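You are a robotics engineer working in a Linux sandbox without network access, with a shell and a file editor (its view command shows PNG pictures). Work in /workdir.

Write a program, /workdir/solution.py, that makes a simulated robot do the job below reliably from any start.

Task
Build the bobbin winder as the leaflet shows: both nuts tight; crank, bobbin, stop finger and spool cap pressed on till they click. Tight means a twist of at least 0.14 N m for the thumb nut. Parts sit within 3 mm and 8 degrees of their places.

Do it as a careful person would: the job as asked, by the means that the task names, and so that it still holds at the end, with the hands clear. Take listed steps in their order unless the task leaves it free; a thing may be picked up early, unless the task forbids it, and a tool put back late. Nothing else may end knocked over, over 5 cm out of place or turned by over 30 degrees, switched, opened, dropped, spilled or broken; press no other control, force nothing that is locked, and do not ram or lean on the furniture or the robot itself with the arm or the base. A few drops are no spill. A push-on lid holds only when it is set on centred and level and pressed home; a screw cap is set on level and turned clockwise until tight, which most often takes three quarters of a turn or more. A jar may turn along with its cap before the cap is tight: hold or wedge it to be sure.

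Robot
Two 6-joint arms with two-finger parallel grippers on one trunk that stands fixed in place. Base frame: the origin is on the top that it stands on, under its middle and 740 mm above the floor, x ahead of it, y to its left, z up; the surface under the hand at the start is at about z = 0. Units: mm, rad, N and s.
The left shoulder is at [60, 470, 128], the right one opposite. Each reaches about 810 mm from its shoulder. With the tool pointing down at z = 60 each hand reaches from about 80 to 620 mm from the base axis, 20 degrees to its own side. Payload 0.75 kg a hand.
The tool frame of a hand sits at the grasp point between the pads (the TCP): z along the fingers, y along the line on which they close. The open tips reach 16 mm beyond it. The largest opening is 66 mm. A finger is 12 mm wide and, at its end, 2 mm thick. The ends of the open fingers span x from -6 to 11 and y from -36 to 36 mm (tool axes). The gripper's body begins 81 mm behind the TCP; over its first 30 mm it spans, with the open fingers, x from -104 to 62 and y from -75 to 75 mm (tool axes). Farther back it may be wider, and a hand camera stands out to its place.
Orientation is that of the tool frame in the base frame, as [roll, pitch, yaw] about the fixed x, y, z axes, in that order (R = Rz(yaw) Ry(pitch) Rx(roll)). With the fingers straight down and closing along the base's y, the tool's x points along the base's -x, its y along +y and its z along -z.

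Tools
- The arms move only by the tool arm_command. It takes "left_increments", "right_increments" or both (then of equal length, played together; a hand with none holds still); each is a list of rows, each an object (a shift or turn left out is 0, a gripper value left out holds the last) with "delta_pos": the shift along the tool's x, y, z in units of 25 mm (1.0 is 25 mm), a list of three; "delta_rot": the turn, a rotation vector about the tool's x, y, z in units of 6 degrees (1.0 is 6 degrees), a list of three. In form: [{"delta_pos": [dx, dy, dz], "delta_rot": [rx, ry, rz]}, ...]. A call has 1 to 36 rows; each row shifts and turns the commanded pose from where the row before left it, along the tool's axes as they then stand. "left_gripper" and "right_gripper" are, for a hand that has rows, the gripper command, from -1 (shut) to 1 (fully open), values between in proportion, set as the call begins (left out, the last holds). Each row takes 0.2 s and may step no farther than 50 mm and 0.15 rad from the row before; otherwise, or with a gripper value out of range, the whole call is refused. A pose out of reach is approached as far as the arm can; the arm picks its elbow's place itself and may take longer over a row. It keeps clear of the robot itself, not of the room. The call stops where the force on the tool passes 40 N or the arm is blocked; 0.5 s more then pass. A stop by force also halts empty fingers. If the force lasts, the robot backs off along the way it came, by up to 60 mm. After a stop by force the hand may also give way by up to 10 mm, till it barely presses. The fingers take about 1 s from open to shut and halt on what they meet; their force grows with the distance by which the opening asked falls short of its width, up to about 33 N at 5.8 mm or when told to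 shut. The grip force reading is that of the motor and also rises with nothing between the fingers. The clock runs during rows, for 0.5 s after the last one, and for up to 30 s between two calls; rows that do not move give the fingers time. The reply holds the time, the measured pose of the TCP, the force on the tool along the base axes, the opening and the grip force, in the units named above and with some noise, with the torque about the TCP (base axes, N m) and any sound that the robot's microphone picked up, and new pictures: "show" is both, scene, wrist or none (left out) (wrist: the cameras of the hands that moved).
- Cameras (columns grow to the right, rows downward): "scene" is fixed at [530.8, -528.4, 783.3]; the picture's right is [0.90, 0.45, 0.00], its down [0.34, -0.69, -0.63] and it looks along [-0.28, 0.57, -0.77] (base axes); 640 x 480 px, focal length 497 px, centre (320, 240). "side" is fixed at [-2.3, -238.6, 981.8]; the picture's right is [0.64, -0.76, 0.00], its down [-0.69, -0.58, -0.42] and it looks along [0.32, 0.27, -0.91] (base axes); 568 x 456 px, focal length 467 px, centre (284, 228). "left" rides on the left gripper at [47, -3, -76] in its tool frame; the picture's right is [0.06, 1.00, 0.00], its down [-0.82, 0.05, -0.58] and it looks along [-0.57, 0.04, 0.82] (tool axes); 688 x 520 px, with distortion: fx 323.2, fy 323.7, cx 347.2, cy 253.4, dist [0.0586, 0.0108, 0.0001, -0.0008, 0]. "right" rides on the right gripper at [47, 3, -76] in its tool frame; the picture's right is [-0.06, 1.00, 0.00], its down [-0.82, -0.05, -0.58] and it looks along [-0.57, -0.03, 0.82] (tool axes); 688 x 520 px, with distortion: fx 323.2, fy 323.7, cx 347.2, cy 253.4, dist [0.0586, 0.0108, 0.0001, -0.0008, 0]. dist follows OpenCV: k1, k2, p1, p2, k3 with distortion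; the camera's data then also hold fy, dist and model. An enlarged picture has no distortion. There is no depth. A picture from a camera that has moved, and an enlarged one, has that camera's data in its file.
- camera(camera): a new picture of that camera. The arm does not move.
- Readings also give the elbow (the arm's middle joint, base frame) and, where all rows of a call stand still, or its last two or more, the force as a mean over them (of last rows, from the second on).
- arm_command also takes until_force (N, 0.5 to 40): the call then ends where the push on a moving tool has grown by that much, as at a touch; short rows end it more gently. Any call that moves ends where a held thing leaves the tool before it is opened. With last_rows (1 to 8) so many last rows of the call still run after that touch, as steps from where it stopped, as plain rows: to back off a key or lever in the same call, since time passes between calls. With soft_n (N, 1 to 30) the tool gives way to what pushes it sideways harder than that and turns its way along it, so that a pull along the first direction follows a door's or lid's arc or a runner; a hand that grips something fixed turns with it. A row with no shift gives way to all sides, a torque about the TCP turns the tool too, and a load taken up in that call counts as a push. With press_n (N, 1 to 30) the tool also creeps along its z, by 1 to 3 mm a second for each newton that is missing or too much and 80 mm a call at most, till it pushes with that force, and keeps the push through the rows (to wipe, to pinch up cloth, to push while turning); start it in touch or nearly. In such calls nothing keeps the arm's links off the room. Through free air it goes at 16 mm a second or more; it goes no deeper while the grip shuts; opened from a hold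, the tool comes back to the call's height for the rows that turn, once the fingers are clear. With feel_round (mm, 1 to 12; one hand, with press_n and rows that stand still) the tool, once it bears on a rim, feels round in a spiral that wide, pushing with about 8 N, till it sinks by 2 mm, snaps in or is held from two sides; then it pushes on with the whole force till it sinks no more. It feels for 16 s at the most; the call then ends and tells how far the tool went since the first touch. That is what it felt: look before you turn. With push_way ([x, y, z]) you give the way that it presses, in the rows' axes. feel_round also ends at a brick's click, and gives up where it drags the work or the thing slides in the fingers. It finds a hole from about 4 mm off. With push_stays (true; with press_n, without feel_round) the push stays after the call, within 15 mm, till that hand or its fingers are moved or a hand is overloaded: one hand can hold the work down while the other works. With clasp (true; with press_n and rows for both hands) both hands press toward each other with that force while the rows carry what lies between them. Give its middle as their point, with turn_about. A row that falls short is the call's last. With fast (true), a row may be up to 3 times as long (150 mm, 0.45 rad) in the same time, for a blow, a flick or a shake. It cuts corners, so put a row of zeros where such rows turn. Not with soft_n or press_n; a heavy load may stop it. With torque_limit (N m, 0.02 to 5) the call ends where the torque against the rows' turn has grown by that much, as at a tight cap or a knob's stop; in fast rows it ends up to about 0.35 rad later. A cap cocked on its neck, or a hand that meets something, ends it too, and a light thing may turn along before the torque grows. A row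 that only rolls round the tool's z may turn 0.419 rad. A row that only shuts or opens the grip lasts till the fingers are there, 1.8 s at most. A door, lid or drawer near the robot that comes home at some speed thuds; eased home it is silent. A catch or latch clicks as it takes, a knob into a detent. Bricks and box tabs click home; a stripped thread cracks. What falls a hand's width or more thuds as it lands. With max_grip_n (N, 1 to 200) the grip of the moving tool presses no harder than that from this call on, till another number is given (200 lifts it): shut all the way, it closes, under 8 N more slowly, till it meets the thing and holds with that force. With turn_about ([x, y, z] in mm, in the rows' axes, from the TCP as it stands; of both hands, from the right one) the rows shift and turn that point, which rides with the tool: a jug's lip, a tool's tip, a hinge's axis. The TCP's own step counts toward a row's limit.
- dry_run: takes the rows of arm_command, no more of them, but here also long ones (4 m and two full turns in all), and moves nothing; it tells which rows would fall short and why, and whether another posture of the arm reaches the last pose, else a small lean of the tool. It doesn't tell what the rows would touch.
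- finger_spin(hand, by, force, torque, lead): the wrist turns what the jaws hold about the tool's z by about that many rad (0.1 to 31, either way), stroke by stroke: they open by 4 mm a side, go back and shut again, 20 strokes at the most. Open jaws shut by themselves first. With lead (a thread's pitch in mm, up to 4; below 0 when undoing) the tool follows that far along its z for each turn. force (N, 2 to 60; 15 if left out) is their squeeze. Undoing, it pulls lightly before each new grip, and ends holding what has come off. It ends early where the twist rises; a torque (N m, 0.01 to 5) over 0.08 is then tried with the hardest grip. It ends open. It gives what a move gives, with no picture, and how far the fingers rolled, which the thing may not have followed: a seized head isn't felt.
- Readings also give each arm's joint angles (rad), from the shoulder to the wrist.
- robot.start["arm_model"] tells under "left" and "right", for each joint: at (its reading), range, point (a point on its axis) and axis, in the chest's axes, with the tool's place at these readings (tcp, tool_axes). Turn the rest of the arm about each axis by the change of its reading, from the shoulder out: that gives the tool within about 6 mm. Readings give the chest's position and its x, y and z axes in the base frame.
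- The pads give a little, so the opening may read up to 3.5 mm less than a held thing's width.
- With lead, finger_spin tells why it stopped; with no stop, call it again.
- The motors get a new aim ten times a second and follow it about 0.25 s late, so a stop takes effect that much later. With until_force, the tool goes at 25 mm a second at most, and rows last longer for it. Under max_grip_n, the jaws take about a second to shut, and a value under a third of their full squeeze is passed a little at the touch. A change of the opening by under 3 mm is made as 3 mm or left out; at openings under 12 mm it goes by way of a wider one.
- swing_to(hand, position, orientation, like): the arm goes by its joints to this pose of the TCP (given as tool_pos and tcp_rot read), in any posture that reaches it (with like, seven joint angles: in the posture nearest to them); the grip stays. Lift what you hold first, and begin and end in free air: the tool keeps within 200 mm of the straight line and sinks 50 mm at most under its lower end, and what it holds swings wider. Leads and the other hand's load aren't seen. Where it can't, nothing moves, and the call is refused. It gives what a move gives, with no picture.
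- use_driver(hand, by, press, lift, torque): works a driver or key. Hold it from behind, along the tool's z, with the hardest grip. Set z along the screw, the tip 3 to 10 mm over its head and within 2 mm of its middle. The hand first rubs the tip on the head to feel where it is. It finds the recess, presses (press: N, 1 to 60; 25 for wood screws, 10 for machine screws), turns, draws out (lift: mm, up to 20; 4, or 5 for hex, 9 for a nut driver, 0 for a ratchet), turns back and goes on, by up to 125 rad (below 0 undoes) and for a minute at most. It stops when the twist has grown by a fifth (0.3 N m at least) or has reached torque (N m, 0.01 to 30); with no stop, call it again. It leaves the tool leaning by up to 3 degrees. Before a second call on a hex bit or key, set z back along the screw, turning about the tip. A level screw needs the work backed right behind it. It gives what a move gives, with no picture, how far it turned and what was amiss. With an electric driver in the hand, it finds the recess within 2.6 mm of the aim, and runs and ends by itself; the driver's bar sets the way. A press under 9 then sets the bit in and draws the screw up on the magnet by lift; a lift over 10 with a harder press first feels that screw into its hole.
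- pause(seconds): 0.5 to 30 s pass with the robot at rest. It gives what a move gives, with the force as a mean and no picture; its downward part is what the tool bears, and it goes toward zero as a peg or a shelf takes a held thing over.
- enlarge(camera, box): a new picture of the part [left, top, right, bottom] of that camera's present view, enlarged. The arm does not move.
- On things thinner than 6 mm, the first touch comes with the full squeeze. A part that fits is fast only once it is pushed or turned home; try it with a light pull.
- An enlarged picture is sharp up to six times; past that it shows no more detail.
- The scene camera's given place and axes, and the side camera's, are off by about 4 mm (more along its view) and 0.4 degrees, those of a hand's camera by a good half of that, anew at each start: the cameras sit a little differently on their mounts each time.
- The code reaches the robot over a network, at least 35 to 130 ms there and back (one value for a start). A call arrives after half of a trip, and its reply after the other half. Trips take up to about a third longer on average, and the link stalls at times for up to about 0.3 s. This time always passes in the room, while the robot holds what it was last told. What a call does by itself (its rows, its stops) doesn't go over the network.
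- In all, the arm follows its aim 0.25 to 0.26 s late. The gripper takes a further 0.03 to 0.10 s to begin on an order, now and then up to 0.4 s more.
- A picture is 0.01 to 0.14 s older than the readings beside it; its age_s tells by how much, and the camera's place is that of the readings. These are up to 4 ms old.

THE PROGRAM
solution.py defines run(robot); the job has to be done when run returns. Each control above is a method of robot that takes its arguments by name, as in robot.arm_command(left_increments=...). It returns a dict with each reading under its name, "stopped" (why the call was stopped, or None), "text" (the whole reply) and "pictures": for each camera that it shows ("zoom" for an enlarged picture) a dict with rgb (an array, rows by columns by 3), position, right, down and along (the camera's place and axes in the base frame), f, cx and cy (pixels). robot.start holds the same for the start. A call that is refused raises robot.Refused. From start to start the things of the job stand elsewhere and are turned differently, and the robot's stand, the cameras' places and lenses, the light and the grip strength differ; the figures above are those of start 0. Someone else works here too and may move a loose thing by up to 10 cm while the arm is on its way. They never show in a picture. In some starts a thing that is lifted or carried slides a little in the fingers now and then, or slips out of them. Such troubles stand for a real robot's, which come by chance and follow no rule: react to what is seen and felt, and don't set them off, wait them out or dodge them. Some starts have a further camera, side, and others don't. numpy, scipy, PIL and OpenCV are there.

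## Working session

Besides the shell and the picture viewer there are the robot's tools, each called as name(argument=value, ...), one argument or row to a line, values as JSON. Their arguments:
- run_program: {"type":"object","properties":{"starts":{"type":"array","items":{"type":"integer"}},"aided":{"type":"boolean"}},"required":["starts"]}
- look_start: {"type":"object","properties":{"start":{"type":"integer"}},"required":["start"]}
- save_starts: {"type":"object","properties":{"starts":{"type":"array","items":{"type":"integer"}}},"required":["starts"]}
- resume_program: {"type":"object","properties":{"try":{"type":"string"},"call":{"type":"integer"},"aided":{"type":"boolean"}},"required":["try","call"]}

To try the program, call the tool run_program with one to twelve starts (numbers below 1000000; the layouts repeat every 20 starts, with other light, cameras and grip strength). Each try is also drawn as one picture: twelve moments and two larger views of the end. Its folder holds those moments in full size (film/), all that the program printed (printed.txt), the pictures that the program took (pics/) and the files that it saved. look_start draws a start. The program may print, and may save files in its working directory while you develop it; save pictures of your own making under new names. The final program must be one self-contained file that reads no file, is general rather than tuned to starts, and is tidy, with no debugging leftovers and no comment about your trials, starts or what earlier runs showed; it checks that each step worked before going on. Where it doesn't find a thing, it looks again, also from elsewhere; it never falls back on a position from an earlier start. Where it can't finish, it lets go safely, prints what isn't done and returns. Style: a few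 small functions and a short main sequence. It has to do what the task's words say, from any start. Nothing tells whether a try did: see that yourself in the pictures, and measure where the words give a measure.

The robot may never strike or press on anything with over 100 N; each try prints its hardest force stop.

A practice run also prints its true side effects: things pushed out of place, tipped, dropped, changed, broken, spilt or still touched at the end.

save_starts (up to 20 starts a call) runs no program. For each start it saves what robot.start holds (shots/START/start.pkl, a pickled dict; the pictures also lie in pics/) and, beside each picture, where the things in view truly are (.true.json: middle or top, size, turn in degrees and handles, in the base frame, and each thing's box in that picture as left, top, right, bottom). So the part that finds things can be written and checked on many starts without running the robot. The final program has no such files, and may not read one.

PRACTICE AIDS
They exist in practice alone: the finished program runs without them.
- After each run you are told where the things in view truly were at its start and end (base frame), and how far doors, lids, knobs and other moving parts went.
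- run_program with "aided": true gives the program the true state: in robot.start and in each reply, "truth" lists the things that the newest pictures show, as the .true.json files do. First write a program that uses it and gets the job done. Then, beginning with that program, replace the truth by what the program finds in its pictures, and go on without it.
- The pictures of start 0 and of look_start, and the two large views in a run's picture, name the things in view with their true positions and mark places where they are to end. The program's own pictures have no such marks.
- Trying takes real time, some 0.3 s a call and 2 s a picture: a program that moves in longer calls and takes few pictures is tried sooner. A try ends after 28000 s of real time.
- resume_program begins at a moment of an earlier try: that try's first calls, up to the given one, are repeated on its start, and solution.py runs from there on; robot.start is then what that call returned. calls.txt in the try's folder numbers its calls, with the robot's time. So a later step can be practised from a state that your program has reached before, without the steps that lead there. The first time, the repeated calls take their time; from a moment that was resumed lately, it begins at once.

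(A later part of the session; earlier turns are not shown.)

```bash
cd /workdir && sed -n 620,1150p solution.py
```

```text
    @property
    def parked(self):
        return self.hand[1, 3] * self.sign > 350 and self.hand[2, 3] > 150

    def note(self, reply):
        """Takes in the readings of a reply."""
        self.reply, self.width = reply, reply[f"{self.side}_width"]
        self.force = np.array(reply[f"{self.side}_ft_force"])
        self.twist = reply[f"{self.side}_ft_torque"][2]
        self.clicked |= any(sound in reply.get("text", "") for sound in ("snap", "click"))
        turn = Rotation.from_euler("xyz", reply[f"{self.side}_tcp_rot"]).as_matrix()
        self.read = self.solve(self.root @ pose(reply[f"{self.side}_tool_pos"], turn),
                               np.array(reply[f"{self.side}_joint angles"])[JOINTS])
        if "out of reach" in reply.get("text", ""):
            self.aim, self.adrift = self.read - self.lag(self.q, 0), True
        if reply.get("stopped"):
            self.aim = self.read

    def sync(self):
        """Tells the robot afresh, in free air, where the hand is to be."""
        aim = self.read - self.lag(self.q, 0)
        T = inv(self.root) @ self.chain(aim)[0]
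        self.note(self.robot.swing_to(
            hand=self.side, position=T[:3, 3].tolist(), like=np.insert(aim, 2, 0).tolist(),
            orientation=Rotation.from_matrix(T[:3, :3]).as_euler("xyz").tolist()))
        self.aim, self.adrift = aim, False

    def lag(self, q, way):
        """How far friction and weight keep each joint from its aim as it moves up or down."""
        reach = norm(apply(self.chain(q)[0], (0, 0, -100))[:2] - self.shoulder[:2])
        rising, falling = self.trim + 1e-3 * np.array([[-3, 2, -2, -3.5, -3, -3.5],
                                                       [3, 0.08 * reach, 12, 3.5, 4, 3.5]])
        return (rising + falling) / 2 + way * (rising - falling) / 2

    def follow(self, path, free=True, **options):
        """Drives the joints along a path, each led by its lag. Long free moves teach the lag."""
        aims, last, way, run = [], self.q, np.zeros(6), np.zeros(6)
        for q in path:
            step = np.where(np.abs(q - last) > 1e-3, q - last, 0)
            run = np.where(step * way < 0, 0, run) + np.abs(step)
            way, last = np.where(step, np.sign(step), way), last + step
            for to in [q] if aims else [self.q, q]:
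                aims.append(np.where(way, to - self.offsets - self.lag(to, way), self.aim))
        self.send(aims, **options)
        if free and self.adrift:
            self.sync()
        elif free:
            miss = np.clip(self.q - path[-1], -0.01, 0.01) * (run > 0.015)
            self.trim += miss * (0.25 + 0.15 * np.array([way, -way]))

    def rest(self, **options):
        """Eases the shoulder and the elbow, so that the hand stays where it is."""
        eased = self.read - self.lag(self.q, 0)
        self.send([np.r_[self.aim[0], eased[1:3], self.aim[3:]]], **options)

    def hover(self, T, point, height, tolerance):
        """Comes to rest at a height from which the shoulder alone brings a point of the hand to
        its place at T. The joints stick and slip, so each is run up anew till it stops right."""
        q = self.solve(T, self.q)
        arc = np.eye(6)[1] / self.chain(q)[1][2, 1]
        self.follow([q + arc * (height + above) for above in (8, 8, 5, 2, 0)])
        self.rest()
        runs, tried = np.array([0.011, 0, 0, 0, 0.024, 0.014]), np.zeros(6, bool)
        for _ in range(12):
            hand, slope = self.chain(self.q)
            slope[:3] += np.cross(slope[3:].T, hand[:3, :3] @ point).T
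            slope = slope[[0, 1, 2, 5]] * [[1], [1], [1], [50]] * [1, 1, 0, 0, 1, 1]
            miss = np.r_[apply(T, point) - apply(hand, point), 50 * gap(T, hand)[5]]
            step = np.linalg.solve(slope.T @ slope + np.diag([400, 400, 1, 1, 900, 100]), slope.T @ miss)
            step *= min(1, 0.03 / max(np.abs(step).max(), 1e-9))
            off = (norm(slope * step, axis=0) > tolerance) & (runs > 0)
            if not off.any():
                return
            aim = np.where(tried, self.aim + 0.6 * step, self.read + step - self.lag(self.q, 1))
            aim, tried = np.where(off, aim, self.aim), tried | off
            self.send([aim - share * runs * off for share in (1, 1, 0.5, 0.2, 0)])

    def sink(self, z, slack=0.8, firmest=5):
        """Lowers the hand by the shoulder alone to a height, and tells whether it got there.
        Where something holds it up, its aim goes at most firmest mm beyond it."""
        arc = np.eye(6)[1] / self.chain(self.q)[1][2, 1]
        beyond = 0
        while self.hand[2, 3] > z + slack and beyond < firmest:
            was = self.hand[2, 3]
            step = min(was - z + beyond, firmest + 3 - 1.5 * min(beyond, 2))
            start = np.where(arc, self.read - self.lag(self.q, 1), self.aim)
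            self.send([start - arc * step * share for share in (0.2, 0.5, 0.8, 1, 1)])
            beyond = max(step - (was - self.hand[2, 3]), beyond + 0.5 * (was - self.hand[2, 3] < 0.5))
        return self.hand[2, 3] <= z + slack

    def press(self, force):
        """Pushes straight down, ever harder, till it hears a click or pushes with that force."""
        slope = self.chain(self.q)[1]
        rise = slope[2] + np.cross(slope[3:].T, self.tips - self.hand[:3, 3])[:, 2]
        way = rise / STIFFNESS / (rise @ (rise / STIFFNESS))
        for _ in range(10):
            step = np.clip((force - self.force[2]) / 3.5, 1.5, 9)
            self.send([self.aim - way * step * share for share in (0.3, 0.6, 1, 1, 1)], may_stop=True)
            if self.clicked or self.reply["stopped"] or self.force[2] > force:
                return

    def send(self, aims, may_stop=False, **options):
        """Sends the aims as rows, in as many calls as they need."""
        rows, last = [], self.chain(self.aim)[0]
        for T in (self.chain(aim)[0] for aim in aims):
            step = gap(T, last)
            count = int(max(norm(step[:3]) / 48, norm(step[3:]) / 0.145)) + 1
            for _ in range(count):
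                rows.append(row(last, step / count))
                last = nudged(last, step / count)
        self.aim = aims[-1]
        for first in range(0, len(rows), 36):
            self.note(self.robot.arm_command(
                **{f"{self.side}_increments": rows[first:first + 36]}, **options))
            if self.reply["stopped"] and not may_stop:
                raise Trouble(self.reply["stopped"])

    def admits(self, T):
        """Whether the robot lets the hand come to T, and a little nearer to its own shoulder."""
        inward = (self.shoulder - T[:3, 3]) * (1, 1, 0)
        if norm(inward) > 260:
            return True
        q = self.solve(pose(6 * unit(inward)) @ T, self.posture(T)) - self.offsets
        poses = [self.chain(self.aim + share * (q - self.aim))[0] for share in np.linspace(0, 1, 5)]
        rows = [row(a, gap(b, a)) for a, b in zip(poses, poses[1:])]
        return "body" not in self.robot.dry_run(**{f"{self.side}_increments": rows})["text"]

    def line(self, q, T, pace=30):
        """Angles that take the hand from q straight to T."""
        start, end = self.chain(q)[0], self.posture(T)
        if end is None:
            end = self.solve(T, q)
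            if norm(gap(T, self.chain(end)[0])) > 2 or np.abs(end - q).max() > 0.6:
                raise Trouble("out of reach")
        count = int(max(norm(T[:3, 3] - start[:3, 3]) / pace, np.abs(end - q).max() / 0.12)) + 1
        path = [q]
        for share in np.arange(1, count + 1) / count:
            turn = self.chain(q + share * (end - q))[0][:3, :3]
            path.append(self.solve(pose(start[:3, 3] + share * (T - start)[:3, 3], turn), path[-1]))
        return path[1:]

    def go(self, *poses, pace=30, **options):
        path = [self.q]
        for T in poses:
            path += self.line(path[-1], T, pace)
        self.follow(path[1:], **options)

    def rise(self, height, pace=6):
        """Lifts the hand straight up, as far as the arm allows."""
        path = [self.q]
        for share in np.linspace(0, 1, int(abs(height) / pace) + 2)[1:]:
            q = self.solve(lifted(self.hand, share * height), path[-1])
            path.append(q if q[1] > -0.9 and q[2] > 0.15 else path[-1])
        self.follow(path[1:], free=False)

    def grip(self, width, force=200):
        self.send([self.aim], max_grip_n=force, **{f"{self.side}_gripper": width / 33 - 1})

    @property
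    def wrist(self):
        """How far the wrist is turned clockwise, as the hand sees it."""
        return self.spin * self.q[5]

    def roll(self, angle, pace=0.4, **options):
        """Turns the wrist alone, and tells whether it was stopped."""
        count = int(abs(angle) / pace) + 1
        rows = [{"delta_rot": [0, 0, angle / count / np.radians(6)]}] * count
        self.aim = self.aim + np.eye(6)[5] * self.spin * angle
        self.note(self.robot.arm_command(**{f"{self.side}_increments": rows}, **options))
        return bool(self.reply["stopped"])

    def find_mount(self, view):
        """The camera's true pose in the hand, from where it sees the fingers."""
        view.T = self.given_mount
        rows = np.vstack([segment(corners[a], corners[b], 1.5)[1:-1]
                          for corners in fingers(self.width) for a, b in ((0, 1), (1, 2), (4, 3))])
        fit = fit_edges([view], lambda _, T: moved(T, rows), np.eye(4), leeway(4, 0.2),
                        (4, 3, 2, 1, 0.5, 0.3), view.eye)
        return inv(fit.T) @ view.T

    def view(self, picture):
        """A picture of this hand's camera, blind where the fingers are."""
        view, blind = View(picture), np.zeros(picture["rgb"].shape[:2], np.uint8)
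        self.read = self.solve(self.root @ view.T @ inv(self.given_mount), self.read)
        view.T = self.mount
        for (near, far, far_root, root, outer), side in zip(fingers(self.width), (60, -60)):
            corners = [far, near, outer, root, root + (1, side, 0), far_root + (0, side, -25),
                       1.45 * far_root - 0.45 * far]
            rim = np.linspace(corners, np.roll(corners, -1, 0), 6, axis=1).reshape(-1, 3)
            cv2.fillPoly(blind, [view.pixels(rim).round().astype(np.int32)], 1)
        view.blind = cv2.dilate(blind, np.ones((int(view.f[0] / 130) * 2 + 3,) * 2)) > 0
        view.T = self.hand @ self.mount
        return view

    def look(self):
        self.rest(show="wrist")
        return self.view(self.reply["pictures"][self.side])

    def zoom(self, view, points):
        """An enlarged picture of the part of a wide view that holds these points."""
        pixels = np.clip(view.pixels(points), 0, view.size)
        low, high = pixels.min(0), pixels.max(0)
        size = view.size * np.clip(((high - low + 24) / view.size).max(), 1 / 6, 0.9)
        corner = np.clip((low + high - size) / 2, 0, view.size - size)
        box = np.r_[corner, corner + size].astype(int).tolist()
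        return self.view(self.robot.enlarge(camera=self.side, box=box)["pictures"]["zoom"])

    def viewpoint(self, target, distance, *turn):
        """The pose from which the camera has a point in the clear upper part of its picture."""
        T = hand_at((0, 0, 0), *turn)
        return pose(target - apply(T @ self.mount, distance * unit(np.array([0, -0.45, 1])))) @ T

# ------------------------------------------------------------------ keeping clear of things

FIXTURES = [Solid([(51, 0), (51, 48), (47, 48), (47, 65), (34, 65), (34, 85)]), block(0, 0, 28, 28, 0, 105),
            *(Solid([(28, 0), (28, z + 20)], 24 - 0.3 * z) for z in range(100, 520, 20)),
            *(Solid([(108, 0), (108, 22), (72, 22), (72, 90), (45, 90), (45, 500)], 60, y)
              for y in (470, -470))]
LEAFLET = [block(89 + z / 4, 0, 89 - z / 4, 212, 0, z + 14) for z in range(0, 266, 14)]
# Layers of the gripper's body: back, front, half width, place along the tool, points across.
BODY = [(42, 68, 14, -64, 4), (-28, 40, 75, -78, 12), (-28, 40, 75, -108, 3), (-110, -28, 26, -95, 10),
        (-110, 38, 26, -138, 3), (-38, 38, 38, -180, 2), (-38, 38, 38, -230, 2)]
# Loose parts may have been moved, so the hands travel higher than the tallest of them.
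STRAYS = [([block(250, 0, 400, 700, 0, 52)], np.eye(4))]
CELL, GRID_FROM, GRID_SIZE = 2, np.array([-300, -800]), (600, 800)


def hand_cloud(width):
    """Points on the fingers and on the underside of the gripper's body."""
    z = np.r_[16:-22:-3, -22:-81:-8]
    far, near, inner, outer = (np.interp(-z, (-16, 22, 48), ends) for ends in
                               ((-2, -16, -30), (8, 16, 33), (0, 4, 5), (3, 19, 26)))
    finger = np.vstack([np.c_[x, y + width / 2, z] for x in np.linspace(far, near, 4) for y in (inner, outer)])
    body = [(x, y, z) for back, front, half, z, count in BODY
            for x in np.linspace(back, front, count) for y in np.linspace(-half, half, 2 * count)]
    return np.vstack([finger, finger * (1, -1, 1), body])


class Relief:
    """How high things stand on the table, each widened by a margin, which may be negative."""

    def __init__(self, things, margin):
        patches = []
        for shape, T in things:
            for solid in shape:
                for span in zip(solid.profile, solid.profile[1:]):
                    points = apply(T, cloud([solid._replace(profile=span)], 4 + 30 * (solid.hx > 30)))
                    cells = ((points[:, 1::-1] - GRID_FROM[::-1]) / CELL).round().astype(np.int32)
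                    patches.append((points[:, 2].max(), cv2.convexHull(cells)))
        grid = np.zeros(GRID_SIZE, np.float32)
        for top, hull in sorted(patches, key=lambda patch: patch[0]):
            cv2.fillConvexPoly(grid, hull, float(top))
        disc = cv2.getStructuringElement(cv2.MORPH_ELLIPSE, (2 * int(abs(margin) / CELL) + 1,) * 2)
        self.grid = (cv2.erode if margin < 0 else cv2.dilate)(grid, disc)

    def depth(self, points):
        """How far the points would have to rise to be clear."""
        cells = np.clip(((points[:, :2] - GRID_FROM) / CELL).round(), 0, np.subtract(GRID_SIZE, 1))
        return (self.grid[tuple(cells.astype(int).T)] - points[:, 2]).max()


def within_reach(arm, T):
    """T, shifted toward or away from the shoulder where the arm could not get there."""
    wrist = apply(T, (0, 0, -200)) - arm.shoulder
    out = norm(wrist[:2])
    limits = min(0.95 * wrist[2], 260), np.sqrt(max(598 ** 2 - wrist[2] ** 2, 0))
    return pose(np.r_[wrist[:2] * (np.clip(out, *limits) / out - 1), 0]) @ T


def route(arm, stops, relief, points, headroom):
    """Poses along straight lines through the stops, raised over what stands in the way."""
    path = [arm.q]
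    for T in stops:
        path += arm.line(path[-1], T, 12)
    poses = [arm.chain(q)[0] for q in path]
    level = np.array([T[2, 3] for T in poses])
    need = level + [max(relief.depth(apply(T, points)) + headroom, 0) for T in poses]
    need = np.where(need > level, need, 0)
    need = np.maximum(level, np.maximum(need, np.maximum(np.r_[need[1:], 0], np.r_[0, need[:-1]])))
    need = np.minimum(np.maximum.accumulate(need), np.maximum.accumulate(need[::-1])[::-1])
    return path, [pose((0, 0, rise)) @ T for T, rise in zip(poses, need - level)], need.max()


def best_route(arm, T, things, points):
    """The lowest route to T, straight or by the middle of the arm's side, with all the margin it can have."""
    vias = [pose((250, 230 * arm.sign, 76), turn[:3, :3]) for turn in (arm.hand, T)]
    vias = [via for via in vias if arm.posture(via) is not None]
    for margin in (12, 6, 0):
        relief = Relief(things, margin)
        ways = [route(arm, [T], relief, points, 14)]
        if ways[0][2] > max(T[2, 3], arm.hand[2, 3], 190) + 10:
            ways += [route(arm, [via, T], relief, points, 14) for via in vias]
        seeds, poses, top = min(ways, key=lambda way: way[2])
        if top < max(T[2, 3] + 50, arm.hand[2, 3] + 50, 300):
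            return seeds, poses
    raise Trouble("no way there")


def travel(arm, T, things, load=np.zeros((0, 3)), **options):
    """Takes the hand to T, over or round the things. load holds points in the hand's frame."""
    seeds, poses = best_route(arm, T, things + STRAYS, np.vstack([hand_cloud(arm.width), load]))
    poses = [arm.hand] + [within_reach(arm, raised) for raised in poses] + [T]
    seeds = [seeds[0]] + seeds + [seeds[-1]]
    steps = [gap(b, a) for a, b in zip(poses, poses[1:])]
    clock = np.r_[0, np.cumsum([max(norm(s[:3]) / 25, norm(s[3:]) / 0.12, 1e-6) for s in steps])]
    path = []
    for tick in np.linspace(0, clock[-1], int(clock[-1]) + 2)[1:]:
        k = min(np.searchsorted(clock, tick), len(steps)) - 1
        share = (tick - clock[k]) / (clock[k + 1] - clock[k])
        path.append(arm.solve(nudged(poses[k], share * steps[k]), seeds[k]))
    arm.follow(path, **options)

# ------------------------------------------------------------------ learning the arms' errors

# Of the six joints' readings, and of the place and tilt of the arm's foot.
LIKELY_ERRORS = np.array([0.025, 0.012, 0.015, 0.06, 0.035, 0.04, 5, 3, 0.7, 0.003, 0.003])


def tints(view):
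    """The picture's colours as shares of the table's colour."""
    rgb = cv2.GaussianBlur(view.rgb, (0, 0), 0.8)
    some = rgb[::4, ::4][~view.blind[::4, ::4]]
    light = some.sum(1)
    return rgb / np.median(some[light > 0.75 * np.percentile(light, 70)], axis=0)


def spot_base(view):
    """A first pose of the base from its green patch, or None."""
    r, g, b = np.moveaxis(tints(view), -1, 0)
    green = ((g > 1.2 * r + 0.01) & (g > 0.92 * b) & (g < 0.8) & ~view.blind).astype(np.uint8)
    patches = [view.on_level(c[:, 0], 14)[:, :2].astype(np.float32)
               for c in cv2.findContours(green, cv2.RETR_EXTERNAL, cv2.CHAIN_APPROX_NONE)[0]]
    patches = [p for p in patches if 60 < p[:, 0].mean() < 460 and abs(p[:, 1].mean()) < 300]
    patch = max(patches, key=cv2.contourArea, default=None)
    if patch is None or cv2.contourArea(patch) < 4000:
        return None
    centre, size, angle = cv2.minAreaRect(patch)
    return upright(*centre, 0, (np.radians(angle) + np.pi / 2 * (size[0] < size[1])) % np.pi - np.pi / 2)


def bare_base(view, T):
    return view.edges(BASE, T, 1)


def fit_base(view, guesses, scales, edges=bare_base):
    """The best fit of the base to a view whose camera may be far off."""
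    fits = []
    for T in guesses:
        T = fit_edges([view], lambda v, T: v.edges(BASE[:1], T, 2), T, leeway(10, 4), scales, view.eye).T
        fits.append(fit_edges([view], edges, T, leeway(5, 2), (2, 1.5, 1, 0.5, 0.3), view.eye))
    return max(fits, key=lambda fit: fit.share)


def reconcile(arms, sights, base):
    """Sets the arms' errors so that all sights agree on one base, and gives its pose."""
    def placed(p):
        for arm, errors in zip(arms, p[3:].reshape(2, -1) * LIKELY_ERRORS):
            arm.offsets = errors[:6]
            arm.root = nudged(np.eye(4), np.r_[errors[6:], 0], arm.shoulder)
        return upright(p[0], p[1], 0, p[2])

    def misses(p):
        T = placed(p)
        return np.concatenate([p[3:]] + [weight @ gap(arm.chain(read + arm.offsets)[0] @ arm.mount, T @ seen)
                                         for arm, read, seen, weight in sights])

    start = np.r_[base[:2, 3], yaw_of(base), np.zeros(2 * len(LIKELY_ERRORS))]
    return placed(least_squares(misses, start, x_scale="jac", loss="soft_l1", f_scale=2).x)


def sight_of(arm, view, fit):
    """What a view of the base tells about the arm. The view is then in the base's frame."""
    view.T, spread = inv(fit.T) @ view.T, fit.spread + leeway(0.5, 0.1) ** 2
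    return arm, arm.read, view.T, np.linalg.cholesky(np.linalg.inv(spread)).T


def find_leaflet(views):
    """The pose of the leaflet behind the base, and how well its border matches there."""
    corners = np.array([(133, -210, 266), (0, -210, 0), (0, 210, 0), (133, 210, 266)], float)
    border = np.vstack([segment(a, b, 6) for a, b in zip(corners, corners[1:])])

    def edges(view, T):
        rows = moved(T, border)
        return rows[view.sees(rows[:, :3])]

    guesses = [upright(x, y, 0, yaw) for x in (230, 260, 290) for y in range(-90, 91, 30)
               for yaw in np.linspace(-0.1, 0.1, 11)]
    return best_match(views, edges, guesses, 15, 3)


UNKNOWN = [(FIXTURES + [block(250, 0, 400, 700, 0, 95)], np.eye(4))]


def park(arm, things=UNKNOWN):
    arm.sync()
    travel(arm, hand_at((300, 380 * arm.sign, 170), 0), things)


def first_sight(arm, edges=bare_base, least=0.68):
    """Looks for the base from high above till its whole shape fits."""
    spots = [(250, 0), (150, 0), (350, 0), (250, 120 * arm.sign)] * 3
    target, yaw = spots.pop(0), 0.0
    for _ in range(10):
        T = arm.viewpoint(np.r_[target, 16], 340, yaw, 0.1, -0.4 * arm.sign)
        if arm.posture(T) is not None:
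            arm.go(T)
        view = arm.look()
        guess = spot_base(view)
        if guess is not None:
            fit = fit_base(view, [guess, guess @ upright(0, 0, 0, np.pi)], (6, 4, 3), edges)
            if fit.share > least:
                return view, fit
        if guess is None or norm(guess[:2, 3] - target) < 15:
            target = spots.pop(0)
        else:
            target, yaw = guess[:2, 3], yaw_of(guess)
    raise Failure("the base was not found")


def calibrate(arms):
    """Finds the base and the leaflet, and by looking from several postures the arms' errors."""
    sights, leaflets = [], []
    for arm in arms:
        view, fit = first_sight(arm)
        sights.append(sight_of(arm, view, fit))
        views, base = [view], reconcile(arms, sights, fit.T)
        for distance, yaw, lean, roll in ((210, 0, -0.1, 0.1), (230, 0.9, -0.45, 0), (290, 1.6, -0.55, 0),
                                          (220, 1.2, 0, 0), (220, -0.5, -0.1, 0.3), (200, 0.2, 0.1, 0)):
            T = arm.viewpoint(apply(base, (0, 0, 16)), distance, -yaw * arm.sign, lean, -roll * arm.sign)
            if arm.posture(T) is not None:
                arm.go(T)
                view = arm.look()
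                fit = fit_base(view, [base], (4, 3))
                if fit.share > 0.68:
                    sights.append(sight_of(arm, view, fit))
                    views.append(view)
                    base = reconcile(arms, sights, base)
        leaflets.append(find_leaflet(views))
        park(arm)
    return base, base @ max(leaflets, key=lambda found: found[1])[0]

# ------------------------------------------------------------------ choosing arm, grasp and goal

# The grasp is the hand's pose in the part's frame. The goal is the part's pose: in the base's
# frame if it is the seat, else at a free place on the table.
Plan = namedtuple("Plan", "arm grasp goal seated")
# A hold pinches the part at a point where it is that wide. A cramped one opens the fingers less,
# goes less deep and may brush the neighbours.
Hold = namedtuple("Hold", "point width yaws cramped", defaults=[False])
SHIFTS = [(PLATE, [(x, 0, 0) for x in (-35, 35, -65, 65)]), (PIN, [(0, 0, z) for z in (-22, 18, -44)]),
          (GUIDE, [(0, 0, -18)])]
ALL_WAYS = np.arange(24) * np.pi / 12
RAISING = -0.75, 0.75  # the leans with which a part can be both taken lying and put upright


def opening(width, cramped=False):
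    return width + (6 if cramped else 11)


def holds(part):
    """The ways in which the fingers can pinch a part as it now lies, the best first."""
    yaws = part.yaws or ALL_WAYS
    if askew(part.T) and (part.lying or not part.yaws):
        yaws = np.add(ALONG, np.arctan2(part.T[2, 1], part.T[2, 0]))
    usual = [Hold((0, 0, part.pinch), part.width, yaws)]
    if part.lying and not askew(part.T) and not part.yaws:
        radius, z = max(part.shape[0].profile, key=lambda point: point[0])
        usual = [Hold((0, 0, z + 1.5), 2 * radius, yaws)]
    if part.shape is STOP:
        usual = [*usual, Hold((8.35, 0, part.pinch), 30.7, ACROSS)][part.lying:]
    if part.shape is CRANK and part.lying:
        usual = [Hold((33.1, 0, 19), 14.2, ACROSS)]
    shifts = [(0, 0, 0), *next((shifts for shape, shifts in SHIFTS if shape is part.shape), [])]
    return usual + [hold._replace(point=np.add(hold.point, shift), cramped=True) for hold in usual for shift in shifts]


def grasps(part, leans):
    """Grasps that lean so far from the part's axis, none deeper than what it lies on allows."""
    found, floor = [], 0 if part.rest else part.lowest(part.T)
    depth = 1.5 if part.hold.cramped else 3 if part.lying else 5
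    for grasp in (hand_at(part.hold.point, yaw, lean) for lean in leans for yaw in part.hold.yaws):
        hand = part.T @ grasp
        space = (apply(hand, FINGER[:2])[:, 2].min() - floor - 0.3) / max(-hand[2, 2], 0.3)
        found.append(grasp @ pose((1.0 * (part.shape is NUT), 0, min(depth, space))))
    return found


def cheapest(options):
    """The pair of cost and option with the least cost; the option is None if none is possible."""
    cost, option = min(options, key=lambda pair: pair[0], default=(np.inf, None))
    return cost, option if cost < np.inf else None


class Room:
    """Tells how easily an arm can have its hand at a pose on a part. After setbacks it judges
    with some caprice, so that other ways get their turn."""

    def __init__(self, bench, part):
        self.reliefs = [Relief(bench.things(part), margin) for margin in (0, 4, 10)]
        self.points = hand_cloud(opening(part.hold.width, part.hold.cramped))
        self.overlap = 8 if part.hold.cramped else 2
        self.caprice, self.dice = min(0.6 * part.setbacks, 2.4), np.random.default_rng(part.setbacks)

    def cost(self, arm, T, rise=45, bend=0.5):
        """The hand has to rise from T, and the elbow should then still be bent so far."""
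        depths = [relief.depth(apply(T, self.points)) - self.overlap for relief in self.reliefs]
        q = arm.posture(T) if depths[0] < 0 else None
        above = None if q is None else arm.posture(lifted(T, rise))
        if above is None:
            return np.inf
        strain = np.maximum([0.8 - q[2], bend - above[2], -0.4 - q[1]], 0) @ (3, 15, 3)
        crowding = 3 * (depths[1] > 0) + 0.7 * (depths[2] > 0)
        return 0.1 * abs(q[5]) + abs(q[3]) + strain + crowding + self.caprice * self.dice.random()

    def takes(self, arm, T, grasps):
        """The costs and grasps with which the arm can take a part at T, the easiest first."""
        options = sorted(((self.cost(arm, T @ grasp), grasp) for grasp in grasps), key=lambda pair: pair[0])
        return ((cost, grasp) for cost, grasp in options if cost < np.inf and arm.admits(T @ grasp))

    def take(self, arm, T, grasps):
        return next(self.takes(arm, T, grasps), (np.inf, None))

    def put(self, arm, grasp, goals, *needs):
        return cheapest((self.cost(arm, goal @ grasp, *needs), goal) for goal in goals)


def direct_plan(bench, part, room):
    """The best way to take a part straight to its seat, and its cost."""
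    best = np.inf, None
    yaws = ALONG if part.shape is GUIDE and part.setbacks else [0] if part.yaws else ALL_WAYS
```

```bash
cd /workdir && sed -n 1150,1600p solution.py
```

```text
    yaws = ALONG if part.shape is GUIDE and part.setbacks else [0] if part.yaws else ALL_WAYS
    seats = [bench.base @ part.seat @ upright(0, 0, 0, yaw) for yaw in yaws]
    for lean in RAISING if part.lying else [0] if part.shape is NUT else [0, -0.15, 0.15, -0.3, 0.3]:
        for arm in bench.arms if best[0] > 8 * abs(lean) + 0.5 else []:
            for cost, grasp in islice(room.takes(arm, part.T, grasps(part, [lean])), 2 if part.yaws else 1):
                more, goal = room.put(arm, grasp, seats, part.lead + 30, 0.95 if part.shape is NUT else 0.68)
                if goal is not None:
                    plan = Plan(arm, grasp, inv(bench.base) @ goal, True)
                    best = cheapest([best, (cost + more + 8 * abs(lean), plan)])
    return best


def free_places(bench, part, arm):
    """Clear places on the table in easy reach of an arm; first those that suit the arm nearest
    to the part's seat as well."""
    seat = (bench.base @ part.seat)[:3, 3]
    nearest = min((other.shoulder for other in bench.arms), key=lambda point: norm(point - seat))
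    relief = Relief(bench.things(part), min(norm(part.points[:, :2], axis=1).max(), 45) + 20)

    def handy(place, shoulder):
        return 260 < norm((place - shoulder)[:2]) < 550

    def detour(place):
        return norm(place - part.T[:3, 3]) + norm(place - seat) + 0.7 * norm(place - nearest)

    places = [np.array([x, y, 0.0]) for x in range(60, 440, 20) for y in range(-400, 401, 20)]
    places = [place for place in places if relief.depth(place[None]) <= 0 and handy(place, arm.shoulder)]
    return sorted(places, key=lambda place: (not handy(place, nearest), detour(place)))


def standing_plan(bench, part, arm, grasp, room, limit, attitude, then=None):
    """A way, cheaper than the limit, to put the part on a free place in this attitude, and if
    asked so that one of these grasps can take it then."""
    stand = part.grounded(attitude)
    stand = lifted(stand, max(-apply(stand @ grasp, FINGER[:2])[:, 2].min(), 0))
    for place in free_places(bench, part, arm)[:180:3]:
        goals = [pose(place, yaw * UP) @ stand for yaw in ALL_WAYS[::2]]
        goals = [goal for goal in goals if room.reliefs[2].depth(apply(goal, part.points)) < 1]
        if then:
            goals = [goal for goal in goals if room.take(arm, goal, then)[0] < 0.4 * limit]
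        cost, goal = room.put(arm, grasp, goals)
        if cost < limit:
            return Plan(arm, grasp, goal, False)
    return None


def raising(part):
    """The leans with which a part that lies on its side can be taken for standing it up."""
    return np.multiply(RAISING, max((tilt_of(part.T) - 0.82) / RAISING[1], 1))


def tipped(T, grasp, turn):
    """T, turned so far between the pads as to bring the hand more upright."""
    ways = [T @ pose(turn=side * turn * grasp[:3, 1]) for side in (1, -1)]
    return min(ways, key=lambda way: (way @ grasp)[2, 2])


def next_stage(part, grasp):
    """The attitude in which a grasp leaves the part, and the grasps that it is then ready for.
    A part that cannot be brought quite upright is let go tilted, and rights itself."""
    lean = np.pi - tilt_of(grasp)
    if not part.lying or askew(part.T) and lean < raising(part)[1] + 0.01:
        return tipped(np.eye(4), grasp, max(lean - RAISING[1], 0)), None
    if askew(part.T):
        return part.T, grasps(part, raising(part))
    return tipped(part.T, grasp, np.pi - tilt_of(list(attitudes(part))[1].attitude)), None


def staged_plan(bench, part, room):
    """A way to stand the part on a better place, to lay it down ready for raising, or to turn it
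    from its head onto its side."""
    if not part.lying:
        groups = [{-lean, lean} for lean in (0, 0.08, 0.15, 0.3, 0.45, 0.6, 0.75)]
    elif askew(part.T):
        groups = [raising(part)] * part.stands_alone + [(-1.57, 1.57), (-1.25, 1.25, -1.9, 1.9)]
    else:
        groups = [np.add(RAISING, np.pi)]
    for limit, leans, arm in product((2.5, 6), groups, bench.arms):
        cost, grasp = room.take(arm, part.T, grasps(part, leans))
        plan = cost < limit and standing_plan(bench, part, arm, grasp, room, limit, *next_stage(part, grasp))
        if plan:
            return plan
    return None


def choose_plan(bench, part):
    """Straight to the seat where that is easy, else by way of a free place."""
    depth = bench.ground(part).depth(apply(part.T, part.points))
    if not part.rest and abs(depth) < 6:
        part.T = lifted(part.T, depth)
    for rank, hold in enumerate(holds(part)):
        part.hold = hold
        room = Room(bench, part)
        indirect = rank or part.lying and part.stands_alone
        cost, plan = (np.inf, None) if indirect else direct_plan(bench, part, room)
        if plan is None or cost > 4 and not (part.rest or part.lying or part.moves):
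            plan = staged_plan(bench, part, room) or plan
        if plan:
            return plan
    raise Trouble(f"the {part.name} is out of reach")

# ------------------------------------------------------------------ finding the parts

Suspect = namedtuple("Suspect", "thing shape attitude handicap")
TABLE_TOP = [block(0, 0, 900, 900, -1, 0)]
TABLE = np.stack(np.meshgrid(np.arange(-70, 580, CELL), np.arange(-600, 600, CELL), 0.0), -1)[:, :, 0]
# Fingertips, yaw and lean of the left hand for views that cover its half of the table.
SURVEY = [((300, 510, 220), 0), ((260, 210, 260), 0.8), ((100, 110, 260), 0), ((260, 110, 260), 1.57),
          ((260, 160, 260), 0)]
# The roll and pitch with which fallen parts come to rest, and a handicap for each: a leaning fit
# is freer than the others, while undersides and shiny flanks show their edges less.
SIDE, HEAD, LEANING = (0, 1.57, 0), (3.14, 0, 0), (0, 0.42, 0.08)
FALLEN = [(CRANK, [(1.54, 0.08, 0), (-1.54, 0.08, 0)]), (STOP, [(1.57, 0.17, 0), (-1.57, 0.17, 0)]),
          (PLATE, [(0.42, 0, 0.08), (-0.42, 0, 0.08)]), (SPINDLE, [SIDE, (0, 1.77, 0)]),
          (NUT, [SIDE, (3.14, 0, -0.15), LEANING]), (BOBBIN, [(0, 1.57, -0.1), LEANING]),
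          (HUB, [(0, 1.9, 0), HEAD, LEANING]), (CAP, [(0, 2.15, 0), HEAD, LEANING]),
          (WHEEL, [(0, 2.13, 0), LEANING]), (TYRE, [SIDE, LEANING]), (FELT, [SIDE, LEANING]),
          *((shape, [SIDE]) for shape in (GUIDE, PIN, SPOOL))]


def attitudes(part):
    """The part in each way that it may rest. Untouched parts but for the crank stand upright."""
    ways = [(0, 0, 0)]
    if part.touched or part.shape is CRANK:
        ways += next((ways for shape, ways in FALLEN if shape is part.shape), [LEANING])
    for *turn, handicap in ways:
        T = pose(turn=Rotation.from_euler("xy", turn).as_matrix())
        yield Suspect(part, part.shape, part.grounded(T), handicap)


def suspects(bench):
    """All that is still to be found."""
    found = [Suspect(rest, rest.laden(), np.eye(4), 0) for rest in bench.rests if rest.T is None]
    lost = {id(part.shape): part for part in bench.parts[::-1]
            if part.T is None and not part.rest and not part.fitted}
    return found + [suspect for part in lost.values() for suspect in attitudes(part)]


def boards(bench):
    """What the missing things may lie on, as pairs of shape and pose."""
    fallen = any(suspect.thing.touched for suspect in suspects(bench))
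    raised = [(shape, T) for shape, T in bench.things() if fallen and shape in (BASE, PLATE, PIN_REST)]
    return [(TABLE_TOP, np.eye(4))] + raised


def hidden_floor(view, things, level):
    """The cells of a level floor that these things hide from the camera, with a margin."""
    mask = np.zeros(TABLE.shape[:2], np.uint8)
    for shape, T in things:
        for solid in shape:
            sight = apply(T, cloud([solid], 12)) - view.eye
            flat = view.eye[:2] + sight[:, :2] * (view.eye[2] - level) / np.maximum(-sight[:, 2:], 40)
            cells = ((flat - TABLE[0, 0, :2]) / CELL).round().astype(np.int32)
            cv2.fillConvexPoly(mask, cv2.convexHull(cells), 1)
    return cv2.dilate(mask, np.ones((7, 7))) > 0


def patches(bench, view, board, at):
    """The outlines of what the picture shows on a board besides the known things."""
    radius, level = np.add(board[0].profile[-1], (0, at[2, 3]))
    floor = TABLE + level * UP
    things = [(shape[1:] if shape is board else shape, T) for shape, T in bench.things()]
    shade = cv2.GaussianBlur(np.log(view.rgb + 25), (0, 0), 1.2)
    slope = np.hypot(cv2.Sobel(shade, -1, 1, 0), cv2.Sobel(shade, -1, 0, 1)).max(2) / 8
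    near = norm(floor - view.eye, axis=2) < min(1.6 * view.eye[2], 500)
    near &= (np.abs(apply(inv(at), floor))[..., :2] - radius + 4.5 < (board[0].hx, board[0].hy)).all(2)
    busy = (view.sample(slope, view.pixels(floor)) > 0.03) & view.sees(floor) & near
    busy = (busy & ~hidden_floor(view, things, level)).astype(np.uint8)
    busy = cv2.morphologyEx(busy, cv2.MORPH_CLOSE, np.ones((3, 3)))
    outlines = cv2.findContours(busy, cv2.RETR_EXTERNAL, cv2.CHAIN_APPROX_NONE)[0]
    outlines = [floor[line[:, 0, 1], line[:, 0, 0]].astype(np.float32) for line in outlines]
    outlines = [line for line in outlines if min(cv2.minAreaRect(line[:, :2].copy())[1]) > 9]
    return sorted(outlines, key=len, reverse=True)


def paints(view):
    """The paint that each pixel shows."""
    r, g, b = np.moveaxis(np.log(tints(view) + 0.03), -1, 0)
    return np.select([r - g > 0.4, b - r > 0.4, g - b > 0.2, g < -1.1, g > 0.1],
                     [RED, BLUE, YELLOW, DARK, PLAIN | YELLOW], PLAIN)


def silhouette(view, shape, T):
    mask = np.zeros(view.blind.shape, np.uint8)
    for solid in shape:
        for span in zip(solid.profile, solid.profile[1:]):
            pixels = view.pixels(apply(T, cloud([solid._replace(profile=span)], 4)))
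            cv2.fillConvexPoly(mask, cv2.convexHull(pixels.round().astype(np.int32)), 1)
    return mask


def blemish(view, painted, suspect, T):
    """How much speaks against a suspect at T: strange paint on it, its paint round it on the
    table, or that the picture does not show it whole. On the base it mirrors strange paint."""
    inside, points = silhouette(view, suspect.shape, T), apply(T, cloud(suspect.shape))
    rim = cv2.dilate(inside, np.ones((7, 7))) > cv2.dilate(inside, np.ones((3, 3)))
    own, raised = suspect.thing.paints, points[:, 2].min() > 6
    strange = ((painted & own == 0) & (inside > 0)).sum() / max(inside.sum(), 1)
    spilt = ((painted & own > 0) & (painted & PLAIN == 0) & rim).sum() / max(rim.sum(), 1)
    hidden = 1 - view.sees(points).mean()
    allowed = 0.4 if raised else 0.02 if own & PLAIN else 0.2
    return 2 * max(strange - allowed, 0) + max(spilt - 0.1, 0) * (not raised) + 2 * max(hidden - 0.05, 0)


def lodged(view, ground, part, T):
    """T, brought along the line of sight till the part is clear of the ground."""
    sight = view.eye - middle_of(part.shape, T)
    poses = (pose(rise * sight / sight[2]) @ T for rise in range(0, 25, 2))
    return next((T for T in poses if ground.depth(apply(T, part.points)) < 1), T)


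def match(view, patch, suspect, ground):
    """The suspect's likeliest pose in a patch, and how well its edges match there."""
    attitude = lifted(suspect.attitude, patch[0, 2])
    points = apply(attitude, cloud(suspect.shape))
    middle, radius = cv2.minEnclosingCircle(points[:, :2].astype(np.float32))
    centre, extent = cv2.minEnclosingCircle(patch[:, :2].copy())
    if not (0.3 if suspect.thing.touched else 0.55) * radius < extent < radius + 70:
        return attitude, 0
    centre = view.on_level(view.pixels(np.r_[centre, patch[0, 2]]), points[:, 2].mean())[0]
    reach = abs(extent - radius) + 8
    turns = any(solid.hx for solid in suspect.shape) or askew(attitude)
    step = max(reach / (12 if turns else 25), radius / 30, 1)
    yaws = np.linspace(0, 2 * np.pi, int(2.5 * radius / step) if turns else 1, False)
    start = pose((-middle[0], -middle[1], 0)) @ attitude

    def edges(view, T):
        return view.edges(suspect.shape, T, max(radius / 25, 0.7))

    T = best_match([view], edges, [upright(*centre[:2], 0, yaw) @ start for yaw in yaws], reach, step)[0]
    leaning = 0.2 < tilt_of(T) < 0.8
    if suspect.thing.touched and not leaning:
        T = lodged(view, ground, suspect.thing, T)
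    pivot, found = apply(T @ inv(start), (0, 0, patch[0, 2])), []
    propped = leaning or suspect.shape is PLATE
    free = leeway(3, 6) if propped else leeway((3, 3, 1.5), (0.5, 0.5, 5 * turns))
    for turn in [0, np.pi] if radius > 60 else [0]:
        guess = best_match([view], edges, [nudged(T, np.r_[0, 0, 0, 0, 0, turn], pivot)], step, step / 2)[0]
        fit = fit_edges([view], edges, guess, free, (step, step / 2, 0.5, 0.3), pivot)
        found.append(best_match([view], edges, [fit.T], 0, 0.5))
    return max(found, key=lambda pair: pair[1])


def identify(bench, wide, painted, view, patch, least):
    """Tells which missing thing a patch shows, if any, and notes its place."""
    taken, ground, best = Relief(bench.things(), 0), bench.ground(), (least, None, None)
    for suspect in suspects(bench):
        T, score = match(wide if suspect.shape is PLATE else view, patch, suspect, ground)
        middle = middle_of(suspect.shape, T)
        score -= suspect.handicap + 0.1 * missed(suspect.thing, middle)
        if score > best[0] and taken.depth(middle[None]) < 0:
            score -= blemish(wide, painted, suspect, T)
            best = max(best, (score, suspect.thing, T), key=lambda found: found[0])
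    if best[1]:
        best[1].place(best[2])


def search(bench, arm, least):
    """Looks for the missing things among what the hand's camera shows."""
    wide, tried = arm.look(), []
    painted = paints(wide)
    while suspects(bench) and len(tried) < 20:
        fresh = [patch for board in boards(bench) for patch in patches(bench, wide, *board)
                 if all(norm(patch.mean(0) - place) > 6 for place in tried)]
        if not fresh:
            return
        tried.append(fresh[0].mean(0))
        view = arm.zoom(wide, around(fresh[0], 12))
        identify(bench, wide, painted, view, fresh[0], least)


def make_way(bench, arm):
    """Gets the other arm out of this one's way, and this one's fingers clear of things."""
    for other in bench.arms:
        if other is not arm and not other.parked:
            park(other, bench.things())
    points = apply(arm.hand, np.vstack([hand_cloud(width) for width in (0, 22, 44, 66)]))
    depth = Relief(bench.things(), 4).depth(points)
    if depth > -4:
        arm.rise(depth + 8, 10)
    arm.sync()


def look_from(bench, arm, poses, least):
    """Searches from one pose after the other for as long as something is missing. A thing is
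    taken as found where it matches at least so well."""
    things = bench.things() + UNKNOWN
    relief, points = Relief(things, 12), hand_cloud(66)
    for T in poses:
        if suspects(bench) and arm.posture(T) is not None and relief.depth(apply(T, points)) < -10:
            make_way(bench, arm)
            if arm.width < 60:
                arm.grip(66)
            travel(arm, T, things)
            search(bench, arm, least)


def survey(bench):
    """Searches the whole table, if need be again from other sides and less strictly."""
    for turn, least in ((0, 0.5), (0.6, 0.41), (-0.6, 0.35)):
        for arm in bench.arms:
            poses = [hand_at((x, y * arm.sign, z - 80 * abs(turn)), (yaw + turn) * arm.sign, 0.5)
                     for (x, y, z), yaw in SURVEY]
            look_from(bench, arm, poses, least)


def look_round(bench, spot):
    """Searches round a spot on the table from several sides."""
    arm = min(bench.arms, key=lambda arm: norm(arm.shoulder - spot))
    ways = [[arm.viewpoint(spot, 270, yaw * arm.sign, lean) for lean in (0.4, 0.1, -0.2, -0.5, 0.7)]
            for yaw in (0, -1.57, 1.57, -0.8, 0.8, -2.4)]
    ways = [[T for T in way if arm.posture(T) is not None][:1] for way in ways]
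    look_from(bench, arm, sum(ways, [])[:4], 0.43)


def look_afresh(bench, spot):
    """Searches round a spot, not trusting the places of the things there: a fall may shift them."""
    loose = bench.rests + [part for part in bench.parts if not (part.rest or part.fitted)]
    near = {thing: thing.T for thing in loose if thing.T is not None and norm(thing.T[:3, 3] - spot) < 150}
    for thing in near:
        thing.place(None)
    look_round(bench, spot)
    for thing, T in near.items():
        thing.place(T if thing.T is None else thing.T)


def find(bench, part):
    """Makes sure that the part's place is known: searches where it was last, then all over. One
    that does not stand near its last place may have been knocked over."""
    if part.T is not None and not part.rest and missed(part, middle_of(part.shape, part.T)) > 1:
        part.lose(part.T[:3, 3])
    for look in look_round, look_afresh:
        if part.T is None and part.last is not None:
            look(bench, part.last * (1, 1, 0))
            if part.T is None:
                part.touched = part.fallen = True
    if part.T is None:
        survey(bench)
    if part.T is None and part.rest:
        part.rest = None
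        find(bench, part)
    if part.T is None:
        raise Failure(f"the {part.name} was not found")

# ------------------------------------------------------------------ measuring closely

SURE, DOUBTFUL = 1.04, 0.92  # matches of a part on its mate; one that is askew matches poorly


class Bench:
    """The robot, and what is known of the things on the table. doubter is the arm, if any, that
    did not see the base where it was thought to be."""

    base = leaflet = doubter = None

    def __init__(self, robot):
        self.robot, self.arms = robot, [Arm(robot, side) for side in ("right", "left")]
        self.parts = kit()
        plate, guide, pin, felt = (self.parts[k] for k in (4, 10, 11, 12))
        self.rests = [Rest("bridge rest", PLATE_REST, (plate, 0, 12)),
                      Rest("pin rest", PIN_REST, (pin, 52.3, 8), (guide, 0, 8), (felt, -52.3, 18))]

    def things(self, *without):
        """Everything that stands in the way, as pairs of shape and pose."""
        parts = [(part.shape, self.base @ part.seat if part.fitted else part.T)
                 for part in self.parts if part not in without and (part.fitted or part.T is not None)]
        rests = [(rest.shape, rest.T) for rest in self.rests if rest.T is not None]
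        return [(FIXTURES, np.eye(4)), (LEAFLET, self.leaflet), (BASE, self.base), *rests, *parts]

    def ground(self, *without):
        """The relief of what loose parts may lie on."""
        loose = [part for part in self.parts if not part.fitted and part.shape is not PLATE]
        return Relief(self.things(*loose, *without)[2:], -2)


def spun(part, T):
    """The poses that a part at T may take by rolling between the pads."""
    yaws = np.linspace(-0.6, 0.6, 31) if part.shape in (CRANK, STOP) else [0]
    return [nudged(T, np.r_[0, 0, 0, yaw * T[:3, 2]], apply(T, part.hold.point)) for yaw in yaws]


def sight_part(bench, arm, part):
    """Measures closely where a part lies under the hand. Its rest, if it has one, shows the way.
    A thin, shiny part that lies on its side does not show its height."""
    view = arm.zoom(arm.look(), around(apply(part.T, part.points), 12))
    give = 0.1 if part.lying and not part.stands_alone else 1
    turns = np.linspace(-3, 3, 7) / norm(part.points, axis=1).max() if part.yaws or askew(part.T) else [0]
    guesses = [nudged(part.T, np.r_[0, 0, z * give, 0, 0, turn]) for z in (-3, 0, 3) for turn in turns]
    reach = 12
    if part.rest:
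        laden, guesses = part.rest.laden(), [T @ inv(part.T) @ part.rest.T for T in guesses]
        part.rest.place(best_match([view], lambda view, T: view.edges(laden, T, 0.5), guesses, reach)[0])
        guesses, reach = [lifted(part.T, z) for z in (-1.5, 0, 1.5)], 2.4
    others = [thing for thing in bench.things(part)[3:] if norm(thing[1][:2, 3] - part.T[:2, 3]) < 70]

    def edges(view, T):
        return view.edges(part.shape, T, 0.5, others)

    T, score = best_match([view], edges, guesses, reach)
    tilt = 3 if abs(part.T[2, 2]) < 0.999 and part.stands_alone else 0.5
    free = leeway((2, 2, 2 * give), (tilt, tilt, 3 * (len(turns) > 1 or tilt > 1)))
    fit = fit_edges([view], edges, T, free, (1, 0.5, 0.25, 0.12))
    if score + fit.share < 0.88 - 0.08 * part.lying:
        part.lose(part.T[:3, 3])
        raise Trouble(f"the {part.name} is not where it was")
    part.T = fit.T


def sight_held(arm, part, wide):
    """Measures the part's pose in the hand afresh: it may have slid down or swung between the
    pads. Gives the share of its edges that were seen."""
    T, axes, pinch = arm.hand @ part.held, arm.hand[:3, :3], apply(arm.hand, TIP - (0, 0, 5))
    view = arm.zoom(wide, around(apply(T, part.points), 2 + 5 * bool(part.yaws)))
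    free = np.kron(np.eye(2), axes) @ leeway((1, 0.5, 0.7), 1.5 if part.yaws else (0.5, 1.5, 0))

    def edges(view, T):
        return view.edges(part.shape, T, 0.4)

    def refined(guesses, *search):
        guess = best_match([view], edges, guesses, *search)[0]
        return fit_edges([view], edges, guess, free, (1, 0.5, 0.25, 0.12), pinch)

    fit = kept = refined(spun(part, T), 1.5 * (part.shape in (CRANK, STOP)), 0.5)
    slid = refined([lifted(at, -z) for at in spun(part, T)[::3] for z in np.arange(2, 12, 0.7)], 1, 0.5)
    swings = [nudged(T, np.r_[0, 0, -3, turn * axes[:, 1]], pinch) for turn in np.linspace(-0.6, 0.6, 13)]
    for others in [slid], [refined(spun(part, at)[::3], 8, 0.7, axes.T[::2]) for at in swings]:
        better = [other for other in others
                  if other.share > max(fit.share + 0.04, 0.45) and other.count > 0.95 * kept.count]
        fit = max(better, key=lambda other: other.share, default=fit)
    part.held = inv(arm.hand) @ fit.T
    if tilt_of(inv(T) @ fit.T) > 0.25:
        raise Trouble(f"the {part.name} has swung in the fingers")
    return fit.share


def base_edges(bench, *hiding):
    """The edges of the base and what is fitted to it, as a function of view and pose."""
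    shapes = [(BASE, np.eye(4))] + [(part.shape, part.seat) for part in bench.parts if part.fitted]

    def edges(view, T):
        placed = [(shape, T @ seat) for shape, seat in shapes]
        solid = [*hiding, (BASE[1:], placed[0][1])] + placed[1:]
        return np.vstack([view.edges(shape, at, 0.7, [s for s in solid if s[1] is not at])
                          for shape, at in placed])
    return edges


def sight_base(bench, arm, wide, spot, *hiding):
    """The base's pose as this hand's camera sees it round a spot in the base's frame."""
    spot, edges = apply(bench.base, spot), base_edges(bench, *hiding)
    box = np.array([(x, y, z) for x in (-32, 32) for y in (-32, 32) for z in (-25, 0)])
```

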